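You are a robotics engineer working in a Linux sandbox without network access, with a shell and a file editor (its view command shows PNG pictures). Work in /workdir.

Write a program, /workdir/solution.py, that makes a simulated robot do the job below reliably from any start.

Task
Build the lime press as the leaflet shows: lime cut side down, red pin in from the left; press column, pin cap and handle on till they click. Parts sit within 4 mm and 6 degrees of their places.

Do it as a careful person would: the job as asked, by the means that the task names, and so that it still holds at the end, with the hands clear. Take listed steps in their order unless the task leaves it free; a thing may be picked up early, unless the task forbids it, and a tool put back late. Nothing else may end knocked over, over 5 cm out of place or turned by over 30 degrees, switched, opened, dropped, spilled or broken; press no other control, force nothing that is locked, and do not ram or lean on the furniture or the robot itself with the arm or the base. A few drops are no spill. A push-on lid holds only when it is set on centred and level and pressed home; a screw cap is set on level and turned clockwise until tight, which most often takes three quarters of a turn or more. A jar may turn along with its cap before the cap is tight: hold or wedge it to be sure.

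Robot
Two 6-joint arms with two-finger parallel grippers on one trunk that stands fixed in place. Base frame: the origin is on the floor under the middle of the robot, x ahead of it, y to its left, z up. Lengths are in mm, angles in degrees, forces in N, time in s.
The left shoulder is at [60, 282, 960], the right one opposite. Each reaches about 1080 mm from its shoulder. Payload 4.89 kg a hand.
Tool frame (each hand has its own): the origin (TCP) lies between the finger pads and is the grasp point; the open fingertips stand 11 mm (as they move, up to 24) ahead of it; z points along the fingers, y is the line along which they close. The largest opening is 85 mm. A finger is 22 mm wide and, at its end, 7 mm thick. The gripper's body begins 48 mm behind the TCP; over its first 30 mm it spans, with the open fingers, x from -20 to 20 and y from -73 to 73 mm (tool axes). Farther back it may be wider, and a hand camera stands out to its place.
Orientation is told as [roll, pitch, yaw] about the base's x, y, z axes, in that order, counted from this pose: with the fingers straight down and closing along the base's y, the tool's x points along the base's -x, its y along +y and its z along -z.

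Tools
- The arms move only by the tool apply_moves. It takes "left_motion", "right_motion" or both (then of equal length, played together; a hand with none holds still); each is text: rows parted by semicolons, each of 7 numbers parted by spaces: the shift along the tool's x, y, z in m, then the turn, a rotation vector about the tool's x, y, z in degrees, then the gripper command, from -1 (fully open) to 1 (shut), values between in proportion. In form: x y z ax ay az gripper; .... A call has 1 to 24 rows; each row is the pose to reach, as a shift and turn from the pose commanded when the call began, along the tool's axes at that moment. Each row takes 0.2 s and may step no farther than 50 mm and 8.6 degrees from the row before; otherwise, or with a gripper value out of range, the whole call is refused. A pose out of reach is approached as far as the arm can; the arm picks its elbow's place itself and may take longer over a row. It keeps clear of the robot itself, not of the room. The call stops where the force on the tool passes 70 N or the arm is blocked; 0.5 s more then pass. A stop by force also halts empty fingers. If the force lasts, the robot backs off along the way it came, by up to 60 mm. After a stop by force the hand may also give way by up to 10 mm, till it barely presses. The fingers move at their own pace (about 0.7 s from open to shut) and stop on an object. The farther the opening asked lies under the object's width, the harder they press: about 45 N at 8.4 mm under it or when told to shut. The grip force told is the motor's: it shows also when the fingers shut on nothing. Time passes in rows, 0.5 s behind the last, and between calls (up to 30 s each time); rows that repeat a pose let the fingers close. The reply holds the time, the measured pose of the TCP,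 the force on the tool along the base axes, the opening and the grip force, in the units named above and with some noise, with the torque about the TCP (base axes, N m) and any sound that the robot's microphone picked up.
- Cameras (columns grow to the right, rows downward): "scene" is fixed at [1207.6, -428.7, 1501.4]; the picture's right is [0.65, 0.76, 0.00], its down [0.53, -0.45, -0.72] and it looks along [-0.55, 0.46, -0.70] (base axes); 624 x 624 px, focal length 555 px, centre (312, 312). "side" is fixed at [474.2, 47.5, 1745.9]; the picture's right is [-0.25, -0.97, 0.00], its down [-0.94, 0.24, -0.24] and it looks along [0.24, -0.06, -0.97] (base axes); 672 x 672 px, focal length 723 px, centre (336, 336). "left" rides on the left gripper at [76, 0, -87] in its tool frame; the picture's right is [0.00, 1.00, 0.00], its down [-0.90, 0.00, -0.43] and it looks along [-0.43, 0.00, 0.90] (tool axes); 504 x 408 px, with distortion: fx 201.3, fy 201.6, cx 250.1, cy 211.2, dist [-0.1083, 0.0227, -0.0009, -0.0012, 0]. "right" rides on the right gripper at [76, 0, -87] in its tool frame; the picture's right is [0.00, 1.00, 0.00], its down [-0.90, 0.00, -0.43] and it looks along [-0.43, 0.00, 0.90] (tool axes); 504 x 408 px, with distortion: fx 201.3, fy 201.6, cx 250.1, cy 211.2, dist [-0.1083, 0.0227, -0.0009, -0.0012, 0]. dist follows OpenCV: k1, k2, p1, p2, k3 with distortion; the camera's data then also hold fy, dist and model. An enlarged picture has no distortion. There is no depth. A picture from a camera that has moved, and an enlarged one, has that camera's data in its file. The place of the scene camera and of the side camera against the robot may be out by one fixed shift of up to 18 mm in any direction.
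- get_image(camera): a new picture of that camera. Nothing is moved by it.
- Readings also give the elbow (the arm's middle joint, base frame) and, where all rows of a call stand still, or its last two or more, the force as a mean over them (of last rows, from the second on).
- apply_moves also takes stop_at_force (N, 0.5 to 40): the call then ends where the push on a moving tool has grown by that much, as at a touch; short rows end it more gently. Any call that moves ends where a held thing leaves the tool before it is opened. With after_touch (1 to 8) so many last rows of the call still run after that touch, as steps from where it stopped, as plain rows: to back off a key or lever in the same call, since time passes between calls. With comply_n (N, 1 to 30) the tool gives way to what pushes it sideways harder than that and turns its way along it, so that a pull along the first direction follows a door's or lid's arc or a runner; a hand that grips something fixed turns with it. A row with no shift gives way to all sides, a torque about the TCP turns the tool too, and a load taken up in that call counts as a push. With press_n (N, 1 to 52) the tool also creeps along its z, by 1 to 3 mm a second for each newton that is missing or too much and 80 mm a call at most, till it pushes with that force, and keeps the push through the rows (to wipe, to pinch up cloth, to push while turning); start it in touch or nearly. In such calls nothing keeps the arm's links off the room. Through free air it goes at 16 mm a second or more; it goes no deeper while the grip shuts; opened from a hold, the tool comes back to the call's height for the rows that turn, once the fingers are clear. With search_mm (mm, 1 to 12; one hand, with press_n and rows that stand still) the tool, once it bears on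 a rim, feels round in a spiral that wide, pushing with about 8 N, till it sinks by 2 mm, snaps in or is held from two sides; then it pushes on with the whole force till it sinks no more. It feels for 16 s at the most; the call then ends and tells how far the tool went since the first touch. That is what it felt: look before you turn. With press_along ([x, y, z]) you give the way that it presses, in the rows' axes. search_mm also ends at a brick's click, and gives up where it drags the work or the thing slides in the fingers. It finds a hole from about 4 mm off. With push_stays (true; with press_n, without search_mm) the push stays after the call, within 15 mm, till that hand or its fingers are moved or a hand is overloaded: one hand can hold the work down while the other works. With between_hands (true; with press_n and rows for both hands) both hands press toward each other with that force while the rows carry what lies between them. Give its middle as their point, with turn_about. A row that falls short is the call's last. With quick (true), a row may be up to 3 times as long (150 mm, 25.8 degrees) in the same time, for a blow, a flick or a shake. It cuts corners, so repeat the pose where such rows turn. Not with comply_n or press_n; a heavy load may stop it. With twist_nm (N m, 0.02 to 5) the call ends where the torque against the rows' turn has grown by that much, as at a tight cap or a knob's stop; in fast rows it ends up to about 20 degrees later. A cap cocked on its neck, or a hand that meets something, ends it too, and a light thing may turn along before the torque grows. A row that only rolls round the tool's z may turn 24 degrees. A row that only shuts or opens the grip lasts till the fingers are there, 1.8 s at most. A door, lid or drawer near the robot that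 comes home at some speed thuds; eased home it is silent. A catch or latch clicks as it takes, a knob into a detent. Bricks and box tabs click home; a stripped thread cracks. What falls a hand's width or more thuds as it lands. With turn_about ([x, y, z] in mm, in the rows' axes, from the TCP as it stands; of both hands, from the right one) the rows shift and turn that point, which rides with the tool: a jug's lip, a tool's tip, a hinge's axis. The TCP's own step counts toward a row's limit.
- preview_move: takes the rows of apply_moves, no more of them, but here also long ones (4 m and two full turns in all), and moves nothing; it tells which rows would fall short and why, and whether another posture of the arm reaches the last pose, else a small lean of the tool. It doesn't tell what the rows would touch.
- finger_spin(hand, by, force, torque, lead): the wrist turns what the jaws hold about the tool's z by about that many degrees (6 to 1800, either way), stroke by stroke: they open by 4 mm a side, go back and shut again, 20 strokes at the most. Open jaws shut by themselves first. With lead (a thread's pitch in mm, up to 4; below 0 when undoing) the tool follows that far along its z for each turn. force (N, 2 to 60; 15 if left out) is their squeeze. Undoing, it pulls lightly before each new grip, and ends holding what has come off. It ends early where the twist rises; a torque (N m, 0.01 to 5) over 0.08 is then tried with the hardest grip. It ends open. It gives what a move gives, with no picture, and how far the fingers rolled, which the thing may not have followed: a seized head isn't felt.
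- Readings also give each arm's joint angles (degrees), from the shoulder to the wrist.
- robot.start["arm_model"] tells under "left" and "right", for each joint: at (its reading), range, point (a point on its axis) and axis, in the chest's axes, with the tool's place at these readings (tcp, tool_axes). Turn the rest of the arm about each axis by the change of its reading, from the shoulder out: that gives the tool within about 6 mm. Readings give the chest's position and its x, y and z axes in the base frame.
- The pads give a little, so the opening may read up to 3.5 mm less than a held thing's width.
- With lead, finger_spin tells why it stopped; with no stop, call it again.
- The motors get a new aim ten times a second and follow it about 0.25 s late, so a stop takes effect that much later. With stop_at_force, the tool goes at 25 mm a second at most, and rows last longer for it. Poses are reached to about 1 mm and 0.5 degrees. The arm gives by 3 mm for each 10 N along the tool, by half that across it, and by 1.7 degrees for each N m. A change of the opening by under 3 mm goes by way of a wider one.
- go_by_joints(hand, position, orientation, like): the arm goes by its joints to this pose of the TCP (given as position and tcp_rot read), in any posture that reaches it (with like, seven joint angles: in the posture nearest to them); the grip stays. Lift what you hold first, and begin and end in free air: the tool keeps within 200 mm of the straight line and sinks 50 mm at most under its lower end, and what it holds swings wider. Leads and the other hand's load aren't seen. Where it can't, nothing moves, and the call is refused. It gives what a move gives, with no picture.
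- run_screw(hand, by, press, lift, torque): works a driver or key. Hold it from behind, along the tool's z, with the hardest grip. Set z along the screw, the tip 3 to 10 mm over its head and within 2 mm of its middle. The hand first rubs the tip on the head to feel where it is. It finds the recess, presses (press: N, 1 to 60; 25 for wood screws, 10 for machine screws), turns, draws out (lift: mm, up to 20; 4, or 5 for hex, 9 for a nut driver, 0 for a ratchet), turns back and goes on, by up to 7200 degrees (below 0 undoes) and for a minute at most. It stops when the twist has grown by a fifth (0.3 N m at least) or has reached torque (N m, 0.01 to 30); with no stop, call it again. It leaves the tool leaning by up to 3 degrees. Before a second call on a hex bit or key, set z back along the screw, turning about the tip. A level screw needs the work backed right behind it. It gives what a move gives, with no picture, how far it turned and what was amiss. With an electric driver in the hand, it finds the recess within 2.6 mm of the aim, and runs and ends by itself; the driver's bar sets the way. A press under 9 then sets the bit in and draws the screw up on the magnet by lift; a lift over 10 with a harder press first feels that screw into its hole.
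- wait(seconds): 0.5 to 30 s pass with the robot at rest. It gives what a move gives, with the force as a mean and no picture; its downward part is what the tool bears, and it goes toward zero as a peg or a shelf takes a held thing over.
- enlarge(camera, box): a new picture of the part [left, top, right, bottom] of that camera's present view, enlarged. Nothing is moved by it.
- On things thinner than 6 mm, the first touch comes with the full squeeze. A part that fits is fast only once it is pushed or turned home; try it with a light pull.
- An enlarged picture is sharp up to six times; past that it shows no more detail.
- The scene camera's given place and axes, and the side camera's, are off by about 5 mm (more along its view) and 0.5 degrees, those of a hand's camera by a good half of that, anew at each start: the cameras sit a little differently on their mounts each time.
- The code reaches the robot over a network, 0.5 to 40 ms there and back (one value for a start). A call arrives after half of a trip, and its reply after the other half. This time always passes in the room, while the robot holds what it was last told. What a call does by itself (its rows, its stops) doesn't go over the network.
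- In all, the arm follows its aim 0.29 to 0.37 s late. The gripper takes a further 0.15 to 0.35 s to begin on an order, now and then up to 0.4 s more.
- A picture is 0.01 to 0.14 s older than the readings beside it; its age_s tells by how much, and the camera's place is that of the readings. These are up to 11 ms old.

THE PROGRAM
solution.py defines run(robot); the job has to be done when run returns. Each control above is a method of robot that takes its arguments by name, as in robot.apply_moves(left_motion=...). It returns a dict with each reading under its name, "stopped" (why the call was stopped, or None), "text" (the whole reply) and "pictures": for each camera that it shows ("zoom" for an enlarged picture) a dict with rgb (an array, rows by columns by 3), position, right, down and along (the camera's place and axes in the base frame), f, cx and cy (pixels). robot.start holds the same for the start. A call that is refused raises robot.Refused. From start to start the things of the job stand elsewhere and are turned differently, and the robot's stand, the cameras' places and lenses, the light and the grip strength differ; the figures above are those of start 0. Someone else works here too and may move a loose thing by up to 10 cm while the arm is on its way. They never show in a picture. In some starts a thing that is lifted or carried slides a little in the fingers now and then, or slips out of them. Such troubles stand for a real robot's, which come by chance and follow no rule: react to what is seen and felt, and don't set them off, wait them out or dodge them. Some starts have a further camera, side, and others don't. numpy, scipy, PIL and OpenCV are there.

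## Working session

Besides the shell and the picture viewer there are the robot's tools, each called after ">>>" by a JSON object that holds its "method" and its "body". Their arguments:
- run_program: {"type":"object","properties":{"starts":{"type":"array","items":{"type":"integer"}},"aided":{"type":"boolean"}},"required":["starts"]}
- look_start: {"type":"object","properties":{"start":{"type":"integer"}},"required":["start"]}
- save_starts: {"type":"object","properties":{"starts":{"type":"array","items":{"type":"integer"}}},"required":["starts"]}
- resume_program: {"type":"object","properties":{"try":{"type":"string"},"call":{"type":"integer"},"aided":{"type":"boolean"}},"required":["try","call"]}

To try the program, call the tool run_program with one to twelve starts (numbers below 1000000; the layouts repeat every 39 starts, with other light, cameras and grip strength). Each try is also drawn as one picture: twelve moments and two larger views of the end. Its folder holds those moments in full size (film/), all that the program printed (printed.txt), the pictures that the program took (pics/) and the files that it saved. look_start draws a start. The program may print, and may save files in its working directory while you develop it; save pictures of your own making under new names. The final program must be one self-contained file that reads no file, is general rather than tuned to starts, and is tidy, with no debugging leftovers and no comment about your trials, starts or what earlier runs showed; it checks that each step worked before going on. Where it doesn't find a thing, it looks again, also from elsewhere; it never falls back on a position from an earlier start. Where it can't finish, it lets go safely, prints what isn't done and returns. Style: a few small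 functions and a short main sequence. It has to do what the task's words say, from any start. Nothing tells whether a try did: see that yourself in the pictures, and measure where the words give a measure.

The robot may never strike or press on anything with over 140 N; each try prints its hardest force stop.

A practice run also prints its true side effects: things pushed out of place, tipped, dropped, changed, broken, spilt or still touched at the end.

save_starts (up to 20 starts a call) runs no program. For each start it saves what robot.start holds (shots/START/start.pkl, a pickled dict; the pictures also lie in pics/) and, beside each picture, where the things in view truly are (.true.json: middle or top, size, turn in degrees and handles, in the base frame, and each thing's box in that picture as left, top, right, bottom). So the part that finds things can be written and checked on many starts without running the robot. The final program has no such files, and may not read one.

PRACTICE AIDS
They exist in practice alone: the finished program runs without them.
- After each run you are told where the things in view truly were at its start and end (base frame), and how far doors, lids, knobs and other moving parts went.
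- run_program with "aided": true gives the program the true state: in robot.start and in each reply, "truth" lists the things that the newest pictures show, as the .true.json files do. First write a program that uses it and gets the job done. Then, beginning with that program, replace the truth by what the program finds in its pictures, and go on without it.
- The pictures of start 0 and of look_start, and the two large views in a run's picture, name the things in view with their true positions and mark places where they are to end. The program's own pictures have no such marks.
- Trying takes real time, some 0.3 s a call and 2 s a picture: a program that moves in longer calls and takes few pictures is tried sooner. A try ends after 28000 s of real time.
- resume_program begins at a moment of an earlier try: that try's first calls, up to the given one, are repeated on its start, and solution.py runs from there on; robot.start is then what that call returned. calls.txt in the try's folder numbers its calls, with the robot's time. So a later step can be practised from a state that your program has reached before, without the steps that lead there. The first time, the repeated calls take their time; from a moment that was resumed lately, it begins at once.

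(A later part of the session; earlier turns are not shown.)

```bash
cd /workdir && cat src/a_geom.py src/b_shape.py src/c_fit.py && cat lv.py
```

```text
"""Builds the lime press: finds the parts with the hand cameras and puts them together in the leaflet's order."""
import contextlib
import functools
import itertools
import re
from typing import NamedTuple

import cv2
import numpy as np
from scipy.ndimage import gaussian_filter, maximum_filter1d
from scipy.spatial import KDTree
from scipy.spatial.transform import Rotation

X, Y, Z = np.eye(3)
inv = np.linalg.inv
norm = np.linalg.norm


class Trouble(Exception):
    """A step did not work."""


class Lost(Exception):
    """A part is not to be found, so the job cannot be finished."""


# ---------------------------------------------------------------- poses (4 x 4, mm)

def unit(v):
    return np.asarray(v, float) / norm(v)


def frame(axes=np.eye(3), origin=(0, 0, 0)):
    pose = np.eye(4)
    pose[:3, :3], pose[:3, 3] = axes, origin
    return pose


def shift(*v):
    return frame(origin=np.ravel(v))


def turn(axis, degrees):
    return frame(Rotation.from_rotvec(np.multiply(axis, degrees), degrees=True).as_matrix())


def nudge(step):
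    """The pose for three shifts (mm) and a rotation vector (degrees)."""
    return shift(step[:3]) @ turn(step[3:], 1)


def difference(a, b):
    """The step, in a's axes, for which a @ nudge(step) is b."""
    rel = inv(a) @ b
    return np.r_[rel[:3, 3], Rotation.from_matrix(rel[:3, :3]).as_rotvec(degrees=True)]


def distance(a, b):
    return norm(a[:3, 3] - b[:3, 3])


def apply(pose, points):
    points = np.asarray(points)
    return (points.reshape(-1, 3) @ pose[:3, :3].T + pose[:3, 3]).reshape(points.shape)


def angle(a, b):
    return np.degrees(np.arctan2(norm(np.cross(a, b)), np.dot(a, b)))


def heading(v):
    return np.degrees(np.arctan2(v[1], v[0]))


def raised(pose, height):
    return shift(0, 0, height) @ pose


def withdrawn(tool, height):
    """The tool's pose, raised as steeply as it can be in the plane of its pads."""
    return shift(height * unit(Z - tool[:3, 1] * tool[2, 1])) @ tool


# ---------------------------------------------------------------- shapes

def circle(sides=36):
    a = np.linspace(0, 2 * np.pi, sides, endpoint=False)
    return np.c_[np.cos(a), np.sin(a)]


SQUARE = np.array([(1., -1), (1, 1), (-1, 1), (-1, -1)])
ALONG_X, ALONG_Y = turn(Y, 90), turn(X, -90)


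def rounded(half_x, half_y, radius):
    arcs = [np.radians(np.linspace(-90, 0, 7) + 90 * i) for i in range(4)]
    return np.vstack([corner * (half_x - radius, half_y - radius) + radius * np.c_[np.cos(a), np.sin(a)]
                      for corner, a in zip(SQUARE, arcs)])


def loft(outline, profile, place=np.eye(4)):
    """A surface as a grid of points: the outline at each (scale, height) of the profile."""
    return np.array([apply(place, np.c_[outline * s, np.full(len(outline), h)]) for s, h in profile])


def prism(outline, low, high, place=np.eye(4)):
    middle = np.mean(outline, 0)
    return loft(outline - middle, [(0, low), (1, low), (1, high), (0, high)], place @ shift(*middle, 0))


def box(x, y, z):
    return prism(SQUARE * (np.ptp(x) / 2, np.ptp(y) / 2), *z, shift(np.mean(x), np.mean(y), 0))


def lathe(profile, place=np.eye(4)):
    return loft(circle(), profile, place)


def dome(radius, height, start=0):
    return [(radius * np.cos(a), height * np.sin(a)) for a in np.radians(np.arange(start, 91, 10))]


def scatter(triangle, spacing):
    a, b, c = triangle
    u, v = (g.reshape(-1, 1) for g in np.meshgrid(*[np.arange(0, 1, spacing / norm(p - a)) for p in (b, c)]))
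    return (a + u * (b - a) + v * (c - a))[(u + v).ravel() <= 1]


class Shape:
    """Triangles, points along their edges with the normals of the faces to both sides, and a cloud of points."""

    def __init__(self, *grids, spacing=2.0):
        self.grids, triangles, edges = grids, [], []
        for g in grids:
            beside = np.roll(g, -1, 1)
            normal = np.cross(beside[1:] - g[:-1], g[1:] - beside[:-1])
            normal /= norm(normal, axis=2, keepdims=True) + 1e-9
            triangles += [np.stack([g[:-1], beside[:-1], g[1:]], 2), np.stack([beside[:-1], beside[1:], g[1:]], 2)]
            rims = np.concatenate([-normal[:1], normal, -normal[-1:]])
            edges += [np.stack([g, beside, rims[:-1], rims[1:]], 2),
                      np.stack([g[:-1], g[1:], np.roll(normal, 1, 1), normal], 2)]
        triangles = np.concatenate([t.reshape(-1, 3, 3) for t in triangles])
        area = norm(np.cross(triangles[:, 1] - triangles[:, 0], triangles[:, 2] - triangles[:, 0]), axis=1)
        self.triangles = triangles[area > 1e-4]
        start, end, left, right = np.concatenate([e.reshape(-1, 4, 3) for e in edges]).transpose(1, 0, 2)
        length = norm(end - start, axis=1)
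        count = np.where((length > 1e-3) & ((left * right).sum(1) < 0.99999), np.ceil(length / spacing), 0).astype(int)
        edge = np.repeat(np.arange(len(count)), count)
        along = np.concatenate([(np.arange(n) + 0.5) / n for n in count if n])
        self.points = start[edge] + along[:, None] * (end - start)[edge]
        self.tangents = (end - start)[edge] / length[edge, None]
        self.left, self.right = left[edge], right[edge]
        self.sharp = (self.left * self.right).sum(1) < 0.8
        self.middle, self.size = (self.points.min(0) + self.points.max(0)) / 2, np.ptp(self.points, axis=0).max()
        large = self.triangles[area[area > 1e-4] > (3 * spacing) ** 2]
        cloud = np.vstack([self.points] + [scatter(t, 1.5 * spacing) for t in large])
        self.cloud = cloud[np.unique(cloud // (1.5 * spacing), axis=0, return_index=True)[1]]

    def edges(self, eye, screens, most):
        """At most so many points, with tangents, on the creases and outlines that are visible from the eye."""
        rays = eye - self.points
        a, b = (rays * self.left).sum(1) > 0, (rays * self.right).sum(1) > 0
        drawn = np.flatnonzero((a != b) | (self.sharp & a))
        drawn = drawn[::len(drawn) // most + 1]
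        drawn = drawn[~hidden(self.points[drawn], eye, np.concatenate([self.triangles, screens]))]
        return self.points[drawn], self.tangents[drawn]


def hidden(points, eye, triangles):
    """Which points lie behind one of the triangles, as seen from the eye."""
    corners, rays = (triangles - eye).astype(np.float32), (points - eye).astype(np.float32)
    ahead = unit(rays.sum(0) + 1e-6)
    for across in (unit(np.cross(ahead, (0.6, 0.8, 0))), unit(np.cross(ahead, (-0.8, 0.6, 0)))):
        slopes = (rays @ across) / np.maximum(rays @ ahead, 1)
        for wall in (across - slopes.max(initial=0) * ahead, slopes.min(initial=0) * ahead - across):
            corners = corners[((corners @ wall.astype(np.float32)) < 0).any(1)]
    u, v = corners[:, [1, 2, 0]], corners[:, [2, 0, 1]]
    sides = u[..., [1, 2, 0]] * v[..., [2, 0, 1]] - u[..., [2, 0, 1]] * v[..., [1, 2, 0]]
    volume = (corners[:, 0] * sides[:, 0]).sum(1)
    sides = sides[abs(volume) > 1e-3] / volume[abs(volume) > 1e-3, None, None]
    a, b, c = (rays @ sides[:, i].T for i in range(3))
    nearness = np.where((a >= 0) & (b >= 0) & (c >= 0), a + b + c, 0).max(1, initial=0)
    return nearness > 1 + 0.8 / norm(rays, axis=1)


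# ---------------------------------------------------------------- pictures and edge fitting

class View:
    """An undistorted picture; mounts[camera] corrects its camera's given pose, and woods[camera] its colours."""

    def __init__(self, camera, picture, mounts, woods):
        self.camera, self.mounts, self.woods, self.rgb = camera, mounts, woods, picture["rgb"]
        self.screens = np.zeros((0, 3, 3))
        axes = Rotation.from_matrix(np.c_[picture["right"], picture["down"], picture["along"]])
        self.given = frame(axes.as_matrix(), picture["position"])
        self.f, self.centre = picture["f"], np.array([picture["cx"], picture["cy"]]) - 0.5
        self.fields, self.edges, self.corrected = {}, {}, {}
        self.tone, self.level = (cv2.GaussianBlur(self.rgb.astype(np.float32), (0, 0), blur) for blur in (1, 4))

    @property
    def pose(self):
        mount = tuple(self.mounts[self.camera])
        if mount not in self.corrected:
            self.corrected[mount] = self.given @ nudge(mount)
        return self.corrected[mount]

    def project(self, points):
        local = apply(inv(self.pose), points)
        return self.f * local[..., :2] / np.maximum(local[..., 2:], 1) + self.centre

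    def covers(self, pixels, margin=2):
        return ((pixels >= margin) & (pixels < np.array(self.rgb.shape[1::-1]) - 1 - margin)).all(-1)

    def outline(self, shape, pose, most=1200):
        """The shape's visible edge points (own frame), their pixels and the edges' normals in the picture."""
        back, key = inv(pose), (shape, most)
        if key not in self.edges or (abs(back @ self.edges[key][0] - np.eye(4)) > (0.03, 0.03, 0.03, 2)).any():
            self.edges[key] = pose, shape.edges(apply(back, self.pose[:3, 3]), apply(back, self.screens), most)
        points, tangents = self.edges[key][1]
        pixels = self.project(apply(pose, points))
        along = self.project(apply(pose, points + tangents)) - pixels
        length = norm(along, axis=1)
        keep = self.covers(pixels) & (length > 0.25 * self.scale(pose))
        return points[keep], pixels[keep], (along[:, ::-1] * (1, -1))[keep] / length[keep, None]

    def scale(self, pose):
        """Pixels per mm at that place."""
        return self.f / max(apply(inv(self.pose), pose[:3, 3])[2], 50)

    def edge_field(self, blur):
        """Thin edges as vectors of twice their direction, smeared over so many pixels."""
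        if blur not in self.fields:
            dx, dy = (cv2.Sobel(self.tone, -1, *d) / (4 * self.level + 100) for d in ((1, 0), (0, 1)))
            double = np.dstack([(dx * dx - dy * dy).sum(2), (2 * dx * dy).sum(2)])
            power = norm(double, axis=2)
            half = np.arctan2(double[..., 1], double[..., 0]) / 2
            grid, across = np.dstack(np.indices(power.shape)[::-1]), np.dstack([np.cos(half), np.sin(half)])
            crest = (power >= sample(power, grid + across)) & (power >= sample(power, grid - across))
            thin = double * (crest / (power + EDGE_CONTRAST ** 2))[..., None]
            self.fields[blur] = cv2.GaussianBlur(thin, (0, 0), blur) * blur * 2.5
        return self.fields[blur]

    def tints(self):
        """The logarithms of green over red, of blue over red and of red."""
        logs = np.log(self.tone + 4)
        return np.dstack([logs[..., 1:] - logs[..., :1], logs[..., 0]])

    def coloured(self, colour):
        """Where the picture shows that colour, judged against the wood of the table."""
        key = colour, *self.woods[self.camera]
        if key not in self.fields:
            tints = self.tints() - (*self.woods[self.camera], 0)
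            wood = tints[norm(tints[..., :2], axis=2) < 0.12]
            tints -= np.median(wood, 0) if len(wood) > 5000 else (0, 0, np.median(tints[..., 2]))
            self.fields[key] = COLOURS[colour](*np.moveaxis(tints, 2, 0)).astype(np.float32)
        return self.fields[key]

    def nearest_edges(self, pixels, normals, reach):
        """How far along each normal the likeliest edge lies (px), and how sure that edge is (0 to 1)."""
        steps = np.arange(-np.ceil(reach) - 2, np.ceil(reach) + 3)
        line = pixels[:, None] + steps[:, None] * normals[:, None]
        aside = 1.5 * (normals[:, ::-1] * (1, -1))[:, None]
        tone = sum(sample(self.tone, line + k * aside) for k in (-1, 0, 1)) / 3
        slope = norm((tone[:, 2:] - tone[:, :-2]) / (sample(self.level, pixels[:, None]) + 25), axis=2)
        before, here, after = slope[:, :-2], slope[:, 1:-1], slope[:, 2:]
        sure = np.where((here > before) & (here >= after), here ** 2 / (here ** 2 + EDGE_CONTRAST ** 2), 0)
        where = steps[2:-2] + 0.5 * (before - after) / np.minimum(before - 2 * here + after, -1e-6)
        best = np.arange(len(pixels)), (sure * np.exp(-(steps[2:-2] / reach) ** 2)).argmax(1)
        return np.where(sure[best] > 0, where[best], 0), sure[best]


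class Imprint:
    """A shape's edges just where one view shows them; later views from the same side tell how it has moved since."""

    def __init__(self, shape, pose, view):
        points, pixels, normals = view.outline(shape, pose)
        miss, sure = view.nearest_edges(pixels, normals, view.scale(pose))
        to_camera = inv(view.pose) @ pose
        offsets = normals * miss[:, None] * apply(to_camera, points)[:, 2:] / view.f
        self.points = (points + offsets @ to_camera[:2, :3])[sure > 0.3]
        self.tangents = (normals[:, ::-1] * (1, -1) @ to_camera[:2, :3])[sure > 0.3]

    def edges(self, eye, screens, most):
        return self.points, self.tangents


def sample(image, pixels):
    grid = pixels.astype(np.float32)
    return cv2.remap(image, grid[..., 0], grid[..., 1], cv2.INTER_LINEAR, borderMode=cv2.BORDER_REPLICATE)


def motion_terms(levers, pulls):
    """How a measure with these gradients changes as its points shift (per mm) and turn (per degree)."""
    return np.c_[pulls, np.radians(np.cross(levers, pulls))]


def edge_equations(view, shape, pose, reach):
    """Per edge point: its miss (mm), its weight, and the miss's slopes by the pose and by the camera's mount."""
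    points, pixels, normals = view.outline(shape, pose)
    if not len(points):
        return np.zeros(0), np.zeros(0), np.zeros((0, 6)), np.zeros((0, 6))
    scale, to_camera = view.scale(pose), inv(view.pose) @ pose
    reach = max(reach * scale, 2.0)
    miss, sure = view.nearest_edges(pixels, normals, reach)
    local = apply(to_camera, points)
    pulls = np.c_[normals, -(normals * local[:, :2]).sum(1) / local[:, 2]] * view.f / local[:, 2:] / scale
    weight = sure / (1 + (miss / (0.4 * reach)) ** 2)
    return miss / scale, weight, motion_terms(points, pulls @ to_camera[:3, :3]), -motion_terms(local, pulls)


def fit_together(shapes, guesses, spreads, views, reaches, cameras=()):
    """The poses that lay the shapes' edges on those in their views; the cameras' mounts are adjusted too.

    A spread tells how far (mm, degrees, own axes) the guess may be off.
    """
    poses, mounts = list(guesses), views[0][0].mounts
    prior = 1 / np.maximum(np.concatenate([*spreads, *[MOUNT_SPREAD] * len(cameras)]), 1e-3) ** 2
    for reach in reaches:
        off = np.concatenate([-difference(*pair) for pair in zip(poses, guesses)] + [mounts[c] for c in cameras])
        lhs, rhs = np.diag(prior), -prior * off
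        for i, shape in enumerate(shapes):
            for view in views[i]:
                miss, weight, by_pose, by_mount = edge_equations(view, shape, poses[i], reach)
                slopes = np.hstack([by_pose * (i == k) for k in range(len(shapes))]
                                   + [by_mount * (view.camera == c) for c in cameras])
                weighted = slopes.T * weight / EDGE_NOISE ** 2
                lhs, rhs = lhs + weighted @ slopes, rhs + weighted @ miss
        steps = np.linalg.solve(lhs, rhs).reshape(-1, 6)
        poses = [pose @ nudge(step) for pose, step in zip(poses, steps)]
        for camera, step in zip(cameras, steps[len(shapes):]):
            mounts[camera] += step
    return poses


def fit(shape, guess, views, spread, reaches=(4, 3, 2, 1.5, 1, 0.7, 0.7)):
    return fit_together([shape], [guess], [spread], [views], reaches)[0]


def edge_scores(shape, pose, views, shifts, grain):
    """For each shift (n x 3, base frame) of the pose, roughly how well the views show the shape's edges there."""
    total, count = np.zeros(len(shifts)), 20
    for view in views:
        points, _, normals = view.outline(shape, pose, 200)
        if len(points):
            points, (nx, ny) = apply(pose, points), normals.T
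            field = view.edge_field(max(1, round(0.7 * grain * view.scale(pose))))
            found = sample(field, view.project(points + shifts[:, None]))
            total += np.minimum(found[..., 0] * (nx * nx - ny * ny) + found[..., 1] * 2 * nx * ny, 1).sum(1)
            count += len(points)
    return total / count


def search(shape, guesses, views, shifts, grain, spread):
    """The best fit near the first guess, or near any guess under any of the shifts, which lie grain mm apart."""
    scores = np.array([edge_scores(shape, guess, views, shifts, grain) for guess in guesses])
    likeliest = [shift(shifts[scores[i].argmax()]) @ guesses[i] for i in np.argsort(-scores.max(1))[:3]]
    fits = [fit(shape, guess, views, spread) for guess in (guesses[0], *likeliest)]
    return max(fits, key=lambda pose: agreement(shape, pose, views))


def lattice(u, v, reach, grain):
    """Shifts that cover a disc in the plane of u and v."""
    steps = np.arange(-(reach // grain), reach // grain + 1) * grain
    return np.array([a * u + b * v for a in steps for b in steps if np.hypot(a, b) <= reach])


def edge_support(shape, pose, views, reach=1.0):
    """For each of the shape's visible edge points, how well the views show it where the pose puts it (0 to 1)."""
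    return np.concatenate([edge_equations(view, shape, pose, reach)[1] for view in views])


def agreement(shape, pose, views, reach=1.0):
    weights = edge_support(shape, pose, views, reach)
    return weights.sum() / max(len(weights), 20)


MOUNT_SPREAD = np.array([2.5, 2.5, 5.0, 0.3, 0.3, 0.3])
EDGE_NOISE = 2.5
EDGE_CONTRAST = 0.12

WOOD = (-0.3, -0.76)
COLOURS = {  # by a view's tints, each less the wood's
    "wood": lambda g, b, r: (abs(g) < 0.08) & (abs(b) < 0.2),
    "paper": lambda g, b, r: (g > 0.2) | (b > 0.45),
    "beige": lambda g, b, r: (abs(g - 0.145) < 0.075) & (abs(b - 0.31) < 0.14),
    "grey": lambda g, b, r: (abs(g - 0.27) < 0.14) & (b > 0.47) & (r > -1),
    "black": lambda g, b, r: (abs(g - 0.25) < 0.2) & (b > 0.35) & (r < -0.7),
    "green": lambda g, b, r: (g > 0.42) | (abs(g - 0.29) < 0.05) & (abs(b - 0.38) < 0.1) & (r > -0.3),  # or lime flesh
    "yellow": lambda g, b, r: (abs(g) < 0.25) & (b < -0.55),
    "red": lambda g, b, r: 0.4 * b - g > 0.28,
    "brown": lambda g, b, r: abs(0.4 * b - g - 0.2) < 0.12,
}
from sv import *
from st import pose_from
def collect(run,t0,t1,mid,up,hd):
    V=[v for v in load_views(run) if t0<v['clock']<=t1 and v['name']=='lever']
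    views=[rebuild(v) for v in V]; p=pose_from('lever',mid,up,hd)
    p=fit(SHAPES['lever'],p,views,leeway('lever',3,8)); print(run,V[-1]['truth'].get('press lever'),apply(p,SHAPES['lever'].middle),p[2,:3],[round(float(agreement(SHAPES['lever'],p,[v])),2) for v in views])
    return views,p
if __name__=='__main__':
    a,p=collect('048_start542',1040,1127,(791.3,-459,751),(0,0.01,-1),heading(np.array([1,0.0])))
    ims=[]
    for v in [a[i] for i in(5,6,7,8,10,11)]:
        ims.append(np.hstack([np.array(draw(v,[],1)),np.array(draw(v,[(SHAPES['lever'],p)],1))]))
    W=np.vstack([np.hstack(ims[i:i+2]) for i in(0,2,4)]); Image.fromarray(W).save('v/a.png')
```

```bash
cd /workdir && cat src/e_arm.py src/f_find.py
```

```text
# ---------------------------------------------------------------- arms and hands

SIDES = {"left": 1, "right": -1}
DOWN = turn(Y, 180)
CAMERA = frame(np.c_[Y, (-0.9026, 0, -0.4304), (-0.4304, 0, 0.9026)], (76, 0, -87))
LONGEST_STRETCH = 806


def shoulder(side):
    return np.array([60, 420 * SIDES[side], 960])


def wrist_axes(side, position, z):
    """The wrist's middle, the way that the arm's first joints point, and the axis that the wrist bends round."""
    middle = position - 242 * z
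    x, y, _ = middle - shoulder(side)
    swing = np.arctan2(y, x) + SIDES[side] * np.arcsin(134.3 / max(np.hypot(x, y), 135))
    across = np.array([-np.sin(swing), np.cos(swing), 0])
    return middle, across, unit(np.cross(z, across))


def wrist_joints(side, pose):
    """The middles of the wrist's housings, from the hand to the forearm."""
    middle, across, axis = wrist_axes(side, pose[:3, 3], pose[:3, 2])
    return np.array([middle, middle - 100 * axis, middle - 100 * axis + 127 * SIDES[side] * across])


def posture(side, pose):
    """How far the arm is stretched (mm), and how far its wrist is bent and rolled (degrees)."""
    x, z = pose[:3, 0], pose[:3, 2]
    middle, across, axis = wrist_axes(side, pose[:3, 3], z)
    stretch = norm(np.cross(middle - 100 * axis - shoulder(side), across))
    return stretch, 90 - angle(z, across), np.degrees(np.arctan2(np.cross(axis, x) @ z, -axis @ x))


def between(side, a, b, step=48):
    """Poses from a to b, a row's length apart; the wrist rolls the way that its stops allow."""
    rolls = posture(side, a)[2], posture(side, b)[2]

    def at(share):
        position, z = a[:3, 3] + share * (b - a)[:3, 3], unit(a[:3, 2] + share * (b - a)[:3, 2])
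        x = -apply(turn(z, -np.interp(share, (0, 1), rolls)), wrist_axes(side, position, z)[2])
        return frame(np.c_[x, np.cross(z, x), z], position)

    change = difference(a, b)
    count = int(max(norm(change[:3]) / step, norm(change[3:]) / 8.4)) + 1
    while True:
        poses = [at(share) for share in np.linspace(0, 1, count + 1)]
        widest = max(norm(difference(p, q)[3:]) for p, q in zip(poses, poses[1:]))
        if widest < 8.45:
            return poses[1:]
        count = int(count * widest / 8.4) + 1


def fingertip(gap):
    """How far the fingertips stand ahead of the TCP."""
    return np.sqrt(57.15 ** 2 - (gap / 2 - 4.9) ** 2) - 32.5


def hand_boxes(gap):
    """The gripper as boxes (low and high corner) in the tool frame; the first two are the fingertips."""
    g, tip = gap / 2, fingertip(gap)
    finger = [((-11, g, tip - 20), (11, g + 7.5, tip)), ((-11, g, tip - 38), (11, g + 16, tip - 20)),
              ((-19, g + 6, -55), (19, g + 30, tip - 38))]
    pairs = [np.sort(np.multiply(b, (1, s, 1)), 0) for b in finger for s in (1, -1)]
    return np.array(pairs + [((-20, -max(g + 30, 63), -85), (20, max(g + 30, 63), -48)),
                             ((-42, -45, -290), (42, 45, -78)), ((-64, -30, -120), (-30, 30, -78)),
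                             ((30, -25, -125), (100, 25, -72))])


@functools.cache
def hand_shape(gap):
    return Shape(*[box(*corners.T) for corners in hand_boxes(gap)], spacing=8)


def upright(yaw, lean=0):
    """The tool with its fingers down, leaning them away from its camera."""
    return turn(Z, yaw) @ turn(Y, -lean) @ DOWN


class Grasp(NamedTuple):
    pose: np.ndarray  # of the tool, in the part's axes
    width: float
    spare: float = 13  # how much wider the fingers open for it

    @property
    def opening(self):
        return self.width + self.spare


class Link:
    """The robot's last readings, the poses that its hands were last sent to, and whether a catch took or let go."""

    def __init__(self, robot):
        self.robot, self.readings = robot, dict(robot.start)
        self.clicked = self.popped = False
        self.aims = {side: self.pose(side) for side in SIDES}

    def pose(self, side):
        axes = Rotation.from_euler("xyz", self.readings[side + "_tcp_rot"], degrees=True).as_matrix()
        return frame(axes, self.readings[side + "_position"]) @ DOWN

    def call(self, control, **arguments):
        reply = getattr(self.robot, control)(**arguments)
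        self.readings.update(reply)
        for sound in re.findall("snap|pop", " ".join(re.findall("heard:.*", reply["text"]))):
            self.clicked, self.popped = sound == "snap", self.popped or sound == "pop"
        if reply["stopped"]:
            self.aims = {side: self.pose(side) for side in SIDES}
        return reply


class Hand:
    def __init__(self, link, side):
        self.link, self.side = link, side
        self.load = self.hold = self.width = None  # what it carries: its name, pose in the tool frame and width
        self.imprint = None  # how the load looked when it was taken
        self.asked_gap, self.wall = 85, -560

    @property
    def pose(self):
        return self.link.pose(self.side)

    @property
    def aim(self):
        return self.link.aims[self.side]

    @property
    def gap(self):
        return float(self.link.readings[self.side + "_finger_gap"])

    @property
    def force(self):
        return self.link.readings[self.side + "_ft_force"]

    @property
    def grasp(self):
        return Grasp(inv(self.hold), self.width)

    def grips(self, name, width):
        return max(width - 4.5, SOFT_GAPS.get(name, 0) + 1.2) < self.gap < width + 3

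    def reaches(self, pose, spare):
        stretch, bend, roll = posture(self.side, pose)
        return (280 < stretch < LONGEST_STRETCH - spare and -72 < SIDES[self.side] * bend < 52
                and abs(roll) < 170 - spare and wrist_joints(self.side, pose)[2, 1] > self.wall + 110 + spare)

    def within_reach(self, pose, spare=8):
        """The pose, drawn toward an easy one as far as the arm needs."""
        easy = shift(450, 200 * SIDES[self.side], pose[2, 3]) @ DOWN
        inward = (apply(easy, (0, 0, -242)) - apply(pose, (0, 0, -242))) * (1, 1, 0)
        drawn = (shift(share * inward) @ pose for share in np.arange(0, 1, 0.02))
        eased = next((option for option in drawn if self.reaches(option, spare)), None)
        if eased is None:
            eased = next((option for option in between(self.side, pose, easy) if self.reaches(option, spare)), easy)
        return eased

    def rows(self, poses):
        steps = [difference(self.aim, pose) / (1000, 1000, 1000, 1, 1, 1) for pose in poses]
        grip = np.clip(1 - self.asked_gap / 42.5, -1, 1)
        return ";".join(" ".join(f"{v:.5f}" for v in (*step, grip)) for step in steps)

    def play(self, poses, **options):
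        """Send the poses as rows; tells why the hand did not get to the last one, if it did not."""
        while poses:
            batch, poses = poses[:24], poses[24:]
            rows = {self.side + "_motion": self.rows(batch)}
            self.link.aims[self.side] = batch[-1]
            stopped = self.link.call("apply_moves", **rows, **options)["stopped"]
            row = re.search(r"row (\d+).*left the tool", stopped or "")
            if self.load and (row or not self.grips(self.load, self.width)):
                raise Trouble(f"the {self.load} has slipped from the {self.side} hand")
            if row:
                rest = batch[min(int(row[1]), len(batch)) - 1:]
                poses = between(self.side, self.aim, rest[0]) + rest[1:] + poses
            elif stopped:
                return stopped
        if "press_n" not in options and distance(self.pose, self.aim) > 12:
            LOG("   ! off by", (self.pose - self.aim)[:3, 3], posture(self.side, self.aim))
            self.link.aims[self.side] = self.pose
            return "out of reach"

    def move(self, *goals, step=48):
        """Go through the poses in free air."""
        legs = [between(self.side, a, b, step) for a, b in zip((self.aim, *goals), goals)]
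        if stopped := self.play([pose for leg in legs for pose in leg] + [goals[-1]]):
            raise Trouble(f"the {self.side} hand did not arrive ({stopped})")

    def settle(self, goal, way):
        """Go to the pose, and as exactly as the arm can onto its line along that way."""
        self.move(goal, step=4)
        for _ in range(4):
            miss = (goal - self.pose)[:3, 3]
            if norm(np.cross(miss, way)) > 0.6:
                self.move(shift(0.6 * miss) @ self.aim)

    def feel(self, goal, force, step=4):
        """Go slowly toward the pose, till something pushes back with that force."""
        self.play(between(self.side, self.aim, goal, step), stop_at_force=force)

    def press(self, way, force, depth=0, aside=(0, 0, 0), **options):
        """Push along the way with that force for as long as it takes to go so deep, yielding to a push across it."""
        along, rows = (self.aim[:3, :3].T @ way).round(5).tolist(), int(np.clip(5 + depth / 3, 5, 24))
        goal = shift(aside + 0.1 * np.cross(np.cross(way, self.force), way)) @ self.aim
        self.play([goal] * rows, press_n=force, press_along=along, **options)
        self.link.aims[self.side] = shift(way * ((self.pose - self.aim)[:3, 3] @ way)) @ self.aim

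    def set_gap(self, gap):
        self.asked_gap = gap
        self.play([self.aim] * 2)

    def picture(self, points):
        """An enlarged picture of what lies round the points."""
        local = apply(inv(self.pose @ CAMERA), points)
        flat = local[:, :2] / np.maximum(local[:, 2:], 0.55 * norm(local, axis=1, keepdims=True))
        r2 = (flat ** 2).sum(1, keepdims=True)
        pixels = flat * (1 - 0.108 * r2 + 0.023 * r2 ** 2) * 201 + (250, 211)
        half = np.array([252, 204]) * np.clip(((np.ptp(pixels, axis=0) + 16) / (504, 408)).max(), 1 / 6, 1)
        middle = np.clip((pixels.min(0) + pixels.max(0)) / 2, half, (504, 408) - half)
        return self.enlarge(np.round([middle - half, middle + half]).astype(int).ravel().tolist())

    def enlarge(self, part):
        return self.link.call("enlarge", camera=self.side, box=part)["pictures"]["zoom"]


# ---------------------------------------------------------------- finding things

class Looks(NamedTuple):
    colour: str
    heart: tuple  # a point in the midst of that colour
    extent: tuple  # how far the colour goes from there, along the thing's x and y
    headings: range  # in which it may stand, as far as they look different


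ANY, HALF, ROUND = range(0, 360, 10), range(-90, 90, 10), range(1)
LOOKS = {
    "base": Looks("green", (0, 0, 14), (85, 55), ANY),
    "leaflet": Looks("paper", (-72, 0, 0), (26, 212), range(-36, 37, 3)),
    "left tray": Looks("beige", (0, 0, 5), (130, 100), range(0, 360, 6)),
    "right tray": Looks("beige", (0, 0, 5), (130, 100), range(-90, 90, 6)),
    "bracket": Looks("green", (-44, 0, 9), (65, 32), ANY),
    "lever": Looks("green", (-47, 0, -3), (58, 22), ANY),
    "lime": Looks("green", (0, 0, 12), (22, 22), ROUND),
    "funnel": Looks("yellow", (0, 0, 20), (30, 30), ROUND),
    "pin": Looks("red", (0, 7, 0), (11, 8), ANY),
    "handle": Looks("brown", (-35, 0, 0), (36, 12), HALF),
    "beaker": Looks("grey", (0, 0, 30), (25, 25), ROUND),
    "strainer": Looks("grey", (0, 0, 10), (26, 26), ROUND),
    "column": Looks("grey", (0, 0, 138), (15, 15), HALF),
    "cap": Looks("black", (0, -8, 0), (11, 9), HALF),
}
GRAIN = 4
FINGER_TRIANGLES = 96


def resting(name):
    """The poses in which the thing may rest, with its heart over the origin."""
    looks, points = LOOKS[name], SHAPES[name].points
    poses = [turn(Z, a) for a in looks.headings]
    if name == "funnel":
        poses += [turn(Z, a) @ turn(Y, 30) for a in range(0, 360, 30)]
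    return [shift(*-apply(pose, looks.heart)[:2], -apply(pose, points)[:, 2].min()) @ pose for pose in poses]


def silhouette(view, points):
    hull = cv2.convexHull(view.project(points).clip(-9999, 9999).astype(np.int32))
    return cv2.fillConvexPoly(np.zeros(view.rgb.shape[:2], np.uint8), hull, 1)


def colour_map(views, colour, grid, ground, claimed, doubt=0):
    """For each point of the grid, the share of the views that show the colour there.

    Only what shows in front of the ground counts; on the fingers or the claimed things it counts by the doubt.
    """
    total, count = 0, 0.3
    for view in views:
        taken = np.max([silhouette(view, p) for p in [*claimed, *view.screens[:FINGER_TRIANGLES]]], 0)
        free = silhouette(view, ground) > cv2.dilate(taken, np.ones((7, 7)))
        pixels = view.project(grid)
        weight = sample(free.astype(np.float32), pixels) * view.covers(pixels)
        total += sample(view.coloured(colour), pixels) * np.maximum(weight, doubt * view.covers(pixels))
        count += np.maximum(0.7 * weight + 0.3 * view.covers(pixels), np.sign(doubt) * view.covers(pixels))
    return total / count


def colour_marks(name):
    """Points on the thing that show its colour."""
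    cloud, looks = SHAPES[name].cloud, LOOKS[name]
    return cloud[(abs(cloud - looks.heart) < (*looks.extent, 25)).all(1)]


def lookalikes(name, known):
    """The points of each known thing that shows this thing's colour."""
    return [apply(pose, SHAPES[other].points) for other, pose in known.items()
            if other == "leaflet" or LOOKS[other].colour == LOOKS[name].colour]


def stencil(marks):
    """Weights that add up a map under the marks and take off some of what lies round them."""
    cells = np.round(marks[:, :2] / GRAIN).astype(int)
    half = abs(cells).max() + 7
    under = np.zeros((2 * half + 1,) * 2, np.float32)
    under[tuple((cells + half).T)] = 1
    under = cv2.morphologyEx(under, cv2.MORPH_CLOSE, np.ones((5, 5)))
    around = cv2.dilate(under, np.ones((9, 9))) - cv2.dilate(under, np.ones((3, 3)))
    return under / under.sum() - 0.7 * around / around.sum()


def candidates(name, views, area, floor, known):
    """The likeliest places of the thing by its colour, each as a score and a few poses, the best one first."""
    looks, poses, claimed = LOOKS[name], resting(name), lookalikes(name, known)
    marks, size = colour_marks(name), norm(looks.extent)
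    axes = [np.arange(low - size - 16, high + size + 16, GRAIN) for low, high in area]
    spots = np.stack(np.meshgrid(*axes, [floor], indexing="ij"), -1)[:, :, 0]
    ground = np.vstack([spots[3::4, ::4], spots[3::4, ::4] + (100, 0, 0)]).reshape(-1, 3)
    shown = colour_map(views, looks.colour, spots + Z * apply(poses[0], looks.heart)[2], ground, claimed)
    scores = np.array([cv2.filter2D(shown.astype(np.float32), -1, stencil(apply(pose, marks))) for pose in poses])
    within = ((spots[..., :2] > np.min(area, 1)) & (spots[..., :2] < np.max(area, 1))).all(2)
    spots, scores = spots[within], scores[:, within]
    enough = max(0.07, scores.max() * (0.8 if size > 60 else 0.3))
    for _ in range(5):
        near = norm(spots - spots[scores.max(0).argmax()], axis=1) < max(25, size)
        best = scores[:, near].max(1)
        if best.max() > enough:
            likely = np.argsort(-best)[:(best > 0.75 * best.max()).sum()]
            yield best.max(), [shift(spots[near][scores[i, near].argmax()]) @ poses[i] for i in likely]
        scores[:, near] = 0


def find(name, views, area, floors, known):
    """Where in the area (ranges of x and y), at about one of these heights, the views show the thing, or None."""
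    shape, found = SHAPES[name], []
    places = sorted((c for floor in floors for c in candidates(name, views, area, floor, known)), key=lambda c: -c[0])
    if name == "leaflet":  # its print is all edges, so its colour has to do
        return next((guesses[0] for colour, guesses in places if colour > 0.3), None)
    spread = leeway(name, (8, 8, 1), np.array([10, 10, 0]) if name == "funnel" else 8 * Z)
    for colour, guesses in places[:5]:
        heart = apply(guesses[0], LOOKS[name].heart)
        near = sorted((v for v in views if v.covers(v.project(heart), 10)), key=lambda v: norm(v.pose[:3, 3] - heart))
        if near and colour > 1.5 * max((score for score, _ in found), default=0) ** 2:
            pose = search(shape, guesses, near[:5], lattice(X, Y, 12, 3), 3, spread)
            found.append((agreement(shape, pose, near[:5], 2) * colour ** 0.5, pose))
    score, pose = max(found, key=lambda pair: pair[0], default=(0, None))
    LOG("find", name, [(round(float(f[0]), 2), round(float(c[0]), 2)) for f, c in zip(found, places)])
    return pose if score > 0.14 else None


def attitudes(name):
    """The ways in which a fallen part may lie, some 15 degrees apart, with its middle at the origin."""
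    axis = ROUND_ABOUT.get(name, Z if name == "column" else X)
    level = frame(Rotation.align_vectors([X], [axis])[0].as_matrix()) @ shift(-SHAPES[name].middle)
    pitches, rolls = range(-45, 46, 15), range(0, 360, 30)
    if name in ROUND_ABOUT or name == "column":
        pitches, rolls = range(-90, 91, 15), (0,) if name in ROUND_ABOUT else (0, 90)
    return [turn(Z, yaw) @ turn(Y, pitch) @ turn(X, roll) @ level for pitch in pitches for roll in rolls
            for yaw in np.linspace(0, 360, int(24 * np.cos(np.radians(pitch))) + 1, endpoint=False)]


def end_for_end(name, pose):
    middle = SHAPES[name].middle
    return pose @ shift(middle) @ turn(np.roll(ROUND_ABOUT.get(name, Z), 1), 180) @ shift(-middle)


def right_way_round(name, pose, views):
    """The pose, turned end for end or onto another flank if the views speak for that."""
    if name not in TELLTALES:
        return pose
    turned, (telltales, least) = [end_for_end(name, pose)], TELLTALES[name]
    if name not in ROUND_ABOUT:
        turned += [option @ turn(Z, 90) for option in (pose, *turned)]
    options = [pose] + [fit(SHAPES[name], option, views, leeway(name, 1, 1)) for option in turned]
    return max(options, key=lambda option: (edge_support(telltales, option, views, 0.7) - least).sum())


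class ColourVolume:
    """How much the views show a thing's colour at each point over the table, within reach of a spot on it."""

    def __init__(self, name, views, spot, reach, known):
        size, marks = SHAPES[name].size, colour_marks(name)
        self.grain, self.marks, rim = 3 if size < 55 else 4, marks[::len(marks) // 60 + 1], size / 2 + 10
        axes = [np.arange(-reach - rim, reach + rim, self.grain)] * 2 + [np.arange(-rim, 150 + rim, self.grain)]
        grid = np.stack(np.meshgrid(*axes, indexing="ij"), -1)
        points = spot + grid.reshape(len(grid), -1, 3)
        ground = points[::4, ::7].reshape(-1, 3)
        shown = colour_map(views, LOOKS[name].colour, points, ground, lookalikes(name, known), doubt=0.45)
        shown = np.where(grid[..., 2] < -self.grain, -2, shown.reshape(grid.shape[:3]))
        within = (norm(grid[..., :2], axis=3) < reach) & (abs(grid[..., 2] - 77) < 73)
        likely = np.argsort(-(gaussian_filter(shown.clip(0), 0.15 * size / self.grain) * within).ravel())[:6000]
        self.origin, self.shown, self.middles = points[0, 0], shown.ravel(), points.reshape(-1, 3)[likely]
        self.strides = np.array([shown[0].size, shown[0, 0].size, 1])

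    def scores(self, pose, shifts=np.zeros((1, 3))):
        """For each shift of the pose, how much of the thing shows its colour there."""
        marks = apply(pose, self.marks) - self.origin
        cells = [np.round(points / self.grain).astype(int) @ self.strides for points in (marks, shifts)]
        return self.shown.take(np.add.outer(*cells), mode="clip").mean(0).clip(0)


def find_fallen(name, views, spot, reach, known, guesses):
    """The pose, however it lies, that the views show the part in: within reach of the spot, or near a guess."""
    shape, colours = SHAPES[name], ColourVolume(name, views, spot, reach, known)
    shifts, likely = colours.middles - colours.middles[0], []
    poses = [shift(colours.middles[0]) @ attitude for attitude in attitudes(name)]
    for pose in sorted(poses, key=lambda pose: -colours.scores(pose, shifts).max())[:200]:
        colour = colours.scores(pose, shifts)
        best = np.argsort(-colour)[:300]
        first, near = shift(shifts[best[0]]) @ pose, shifts[best] - shifts[best[0]]
        scores = edge_scores(shape, first, views[::2], near, colours.grain) * colour[best] ** 0.5
        likely.append((scores.max(), shift(shifts[best[scores.argmax()]]) @ pose))

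    def merit(pose):
        over_table = apply(pose, shape.points)[:, 2].min() > spot[2] - 4
        return over_table * agreement(shape, pose, views, 1.5) ** 2 * (0.1 + colours.scores(pose)[0])

    def best_fits(poses, views, keep):
        fits = [fit(shape, pose, views, leeway(name, 6, 15), (6, 5, 4, 3, 3, 2, 2, 1.5, 1, 1)) for pose in poses]
        return sorted(fits, key=merit, reverse=True)[:keep]

    poses = best_fits(guesses + [pose for _, pose in sorted(likely, key=lambda pair: -pair[0])[:12]], views[1::2], 4)
    if name in ROUND_ABOUT:
        along = np.outer(np.arange(-18, 19, 2), poses[0][:3, :3] @ ROUND_ABOUT[name])
        poses.append(search(shape, [end_for_end(name, poses[0])], views, along, 2, leeway(name, 4, 8)))
    return right_way_round(name, best_fits(poses, views, 1)[0], views)
```

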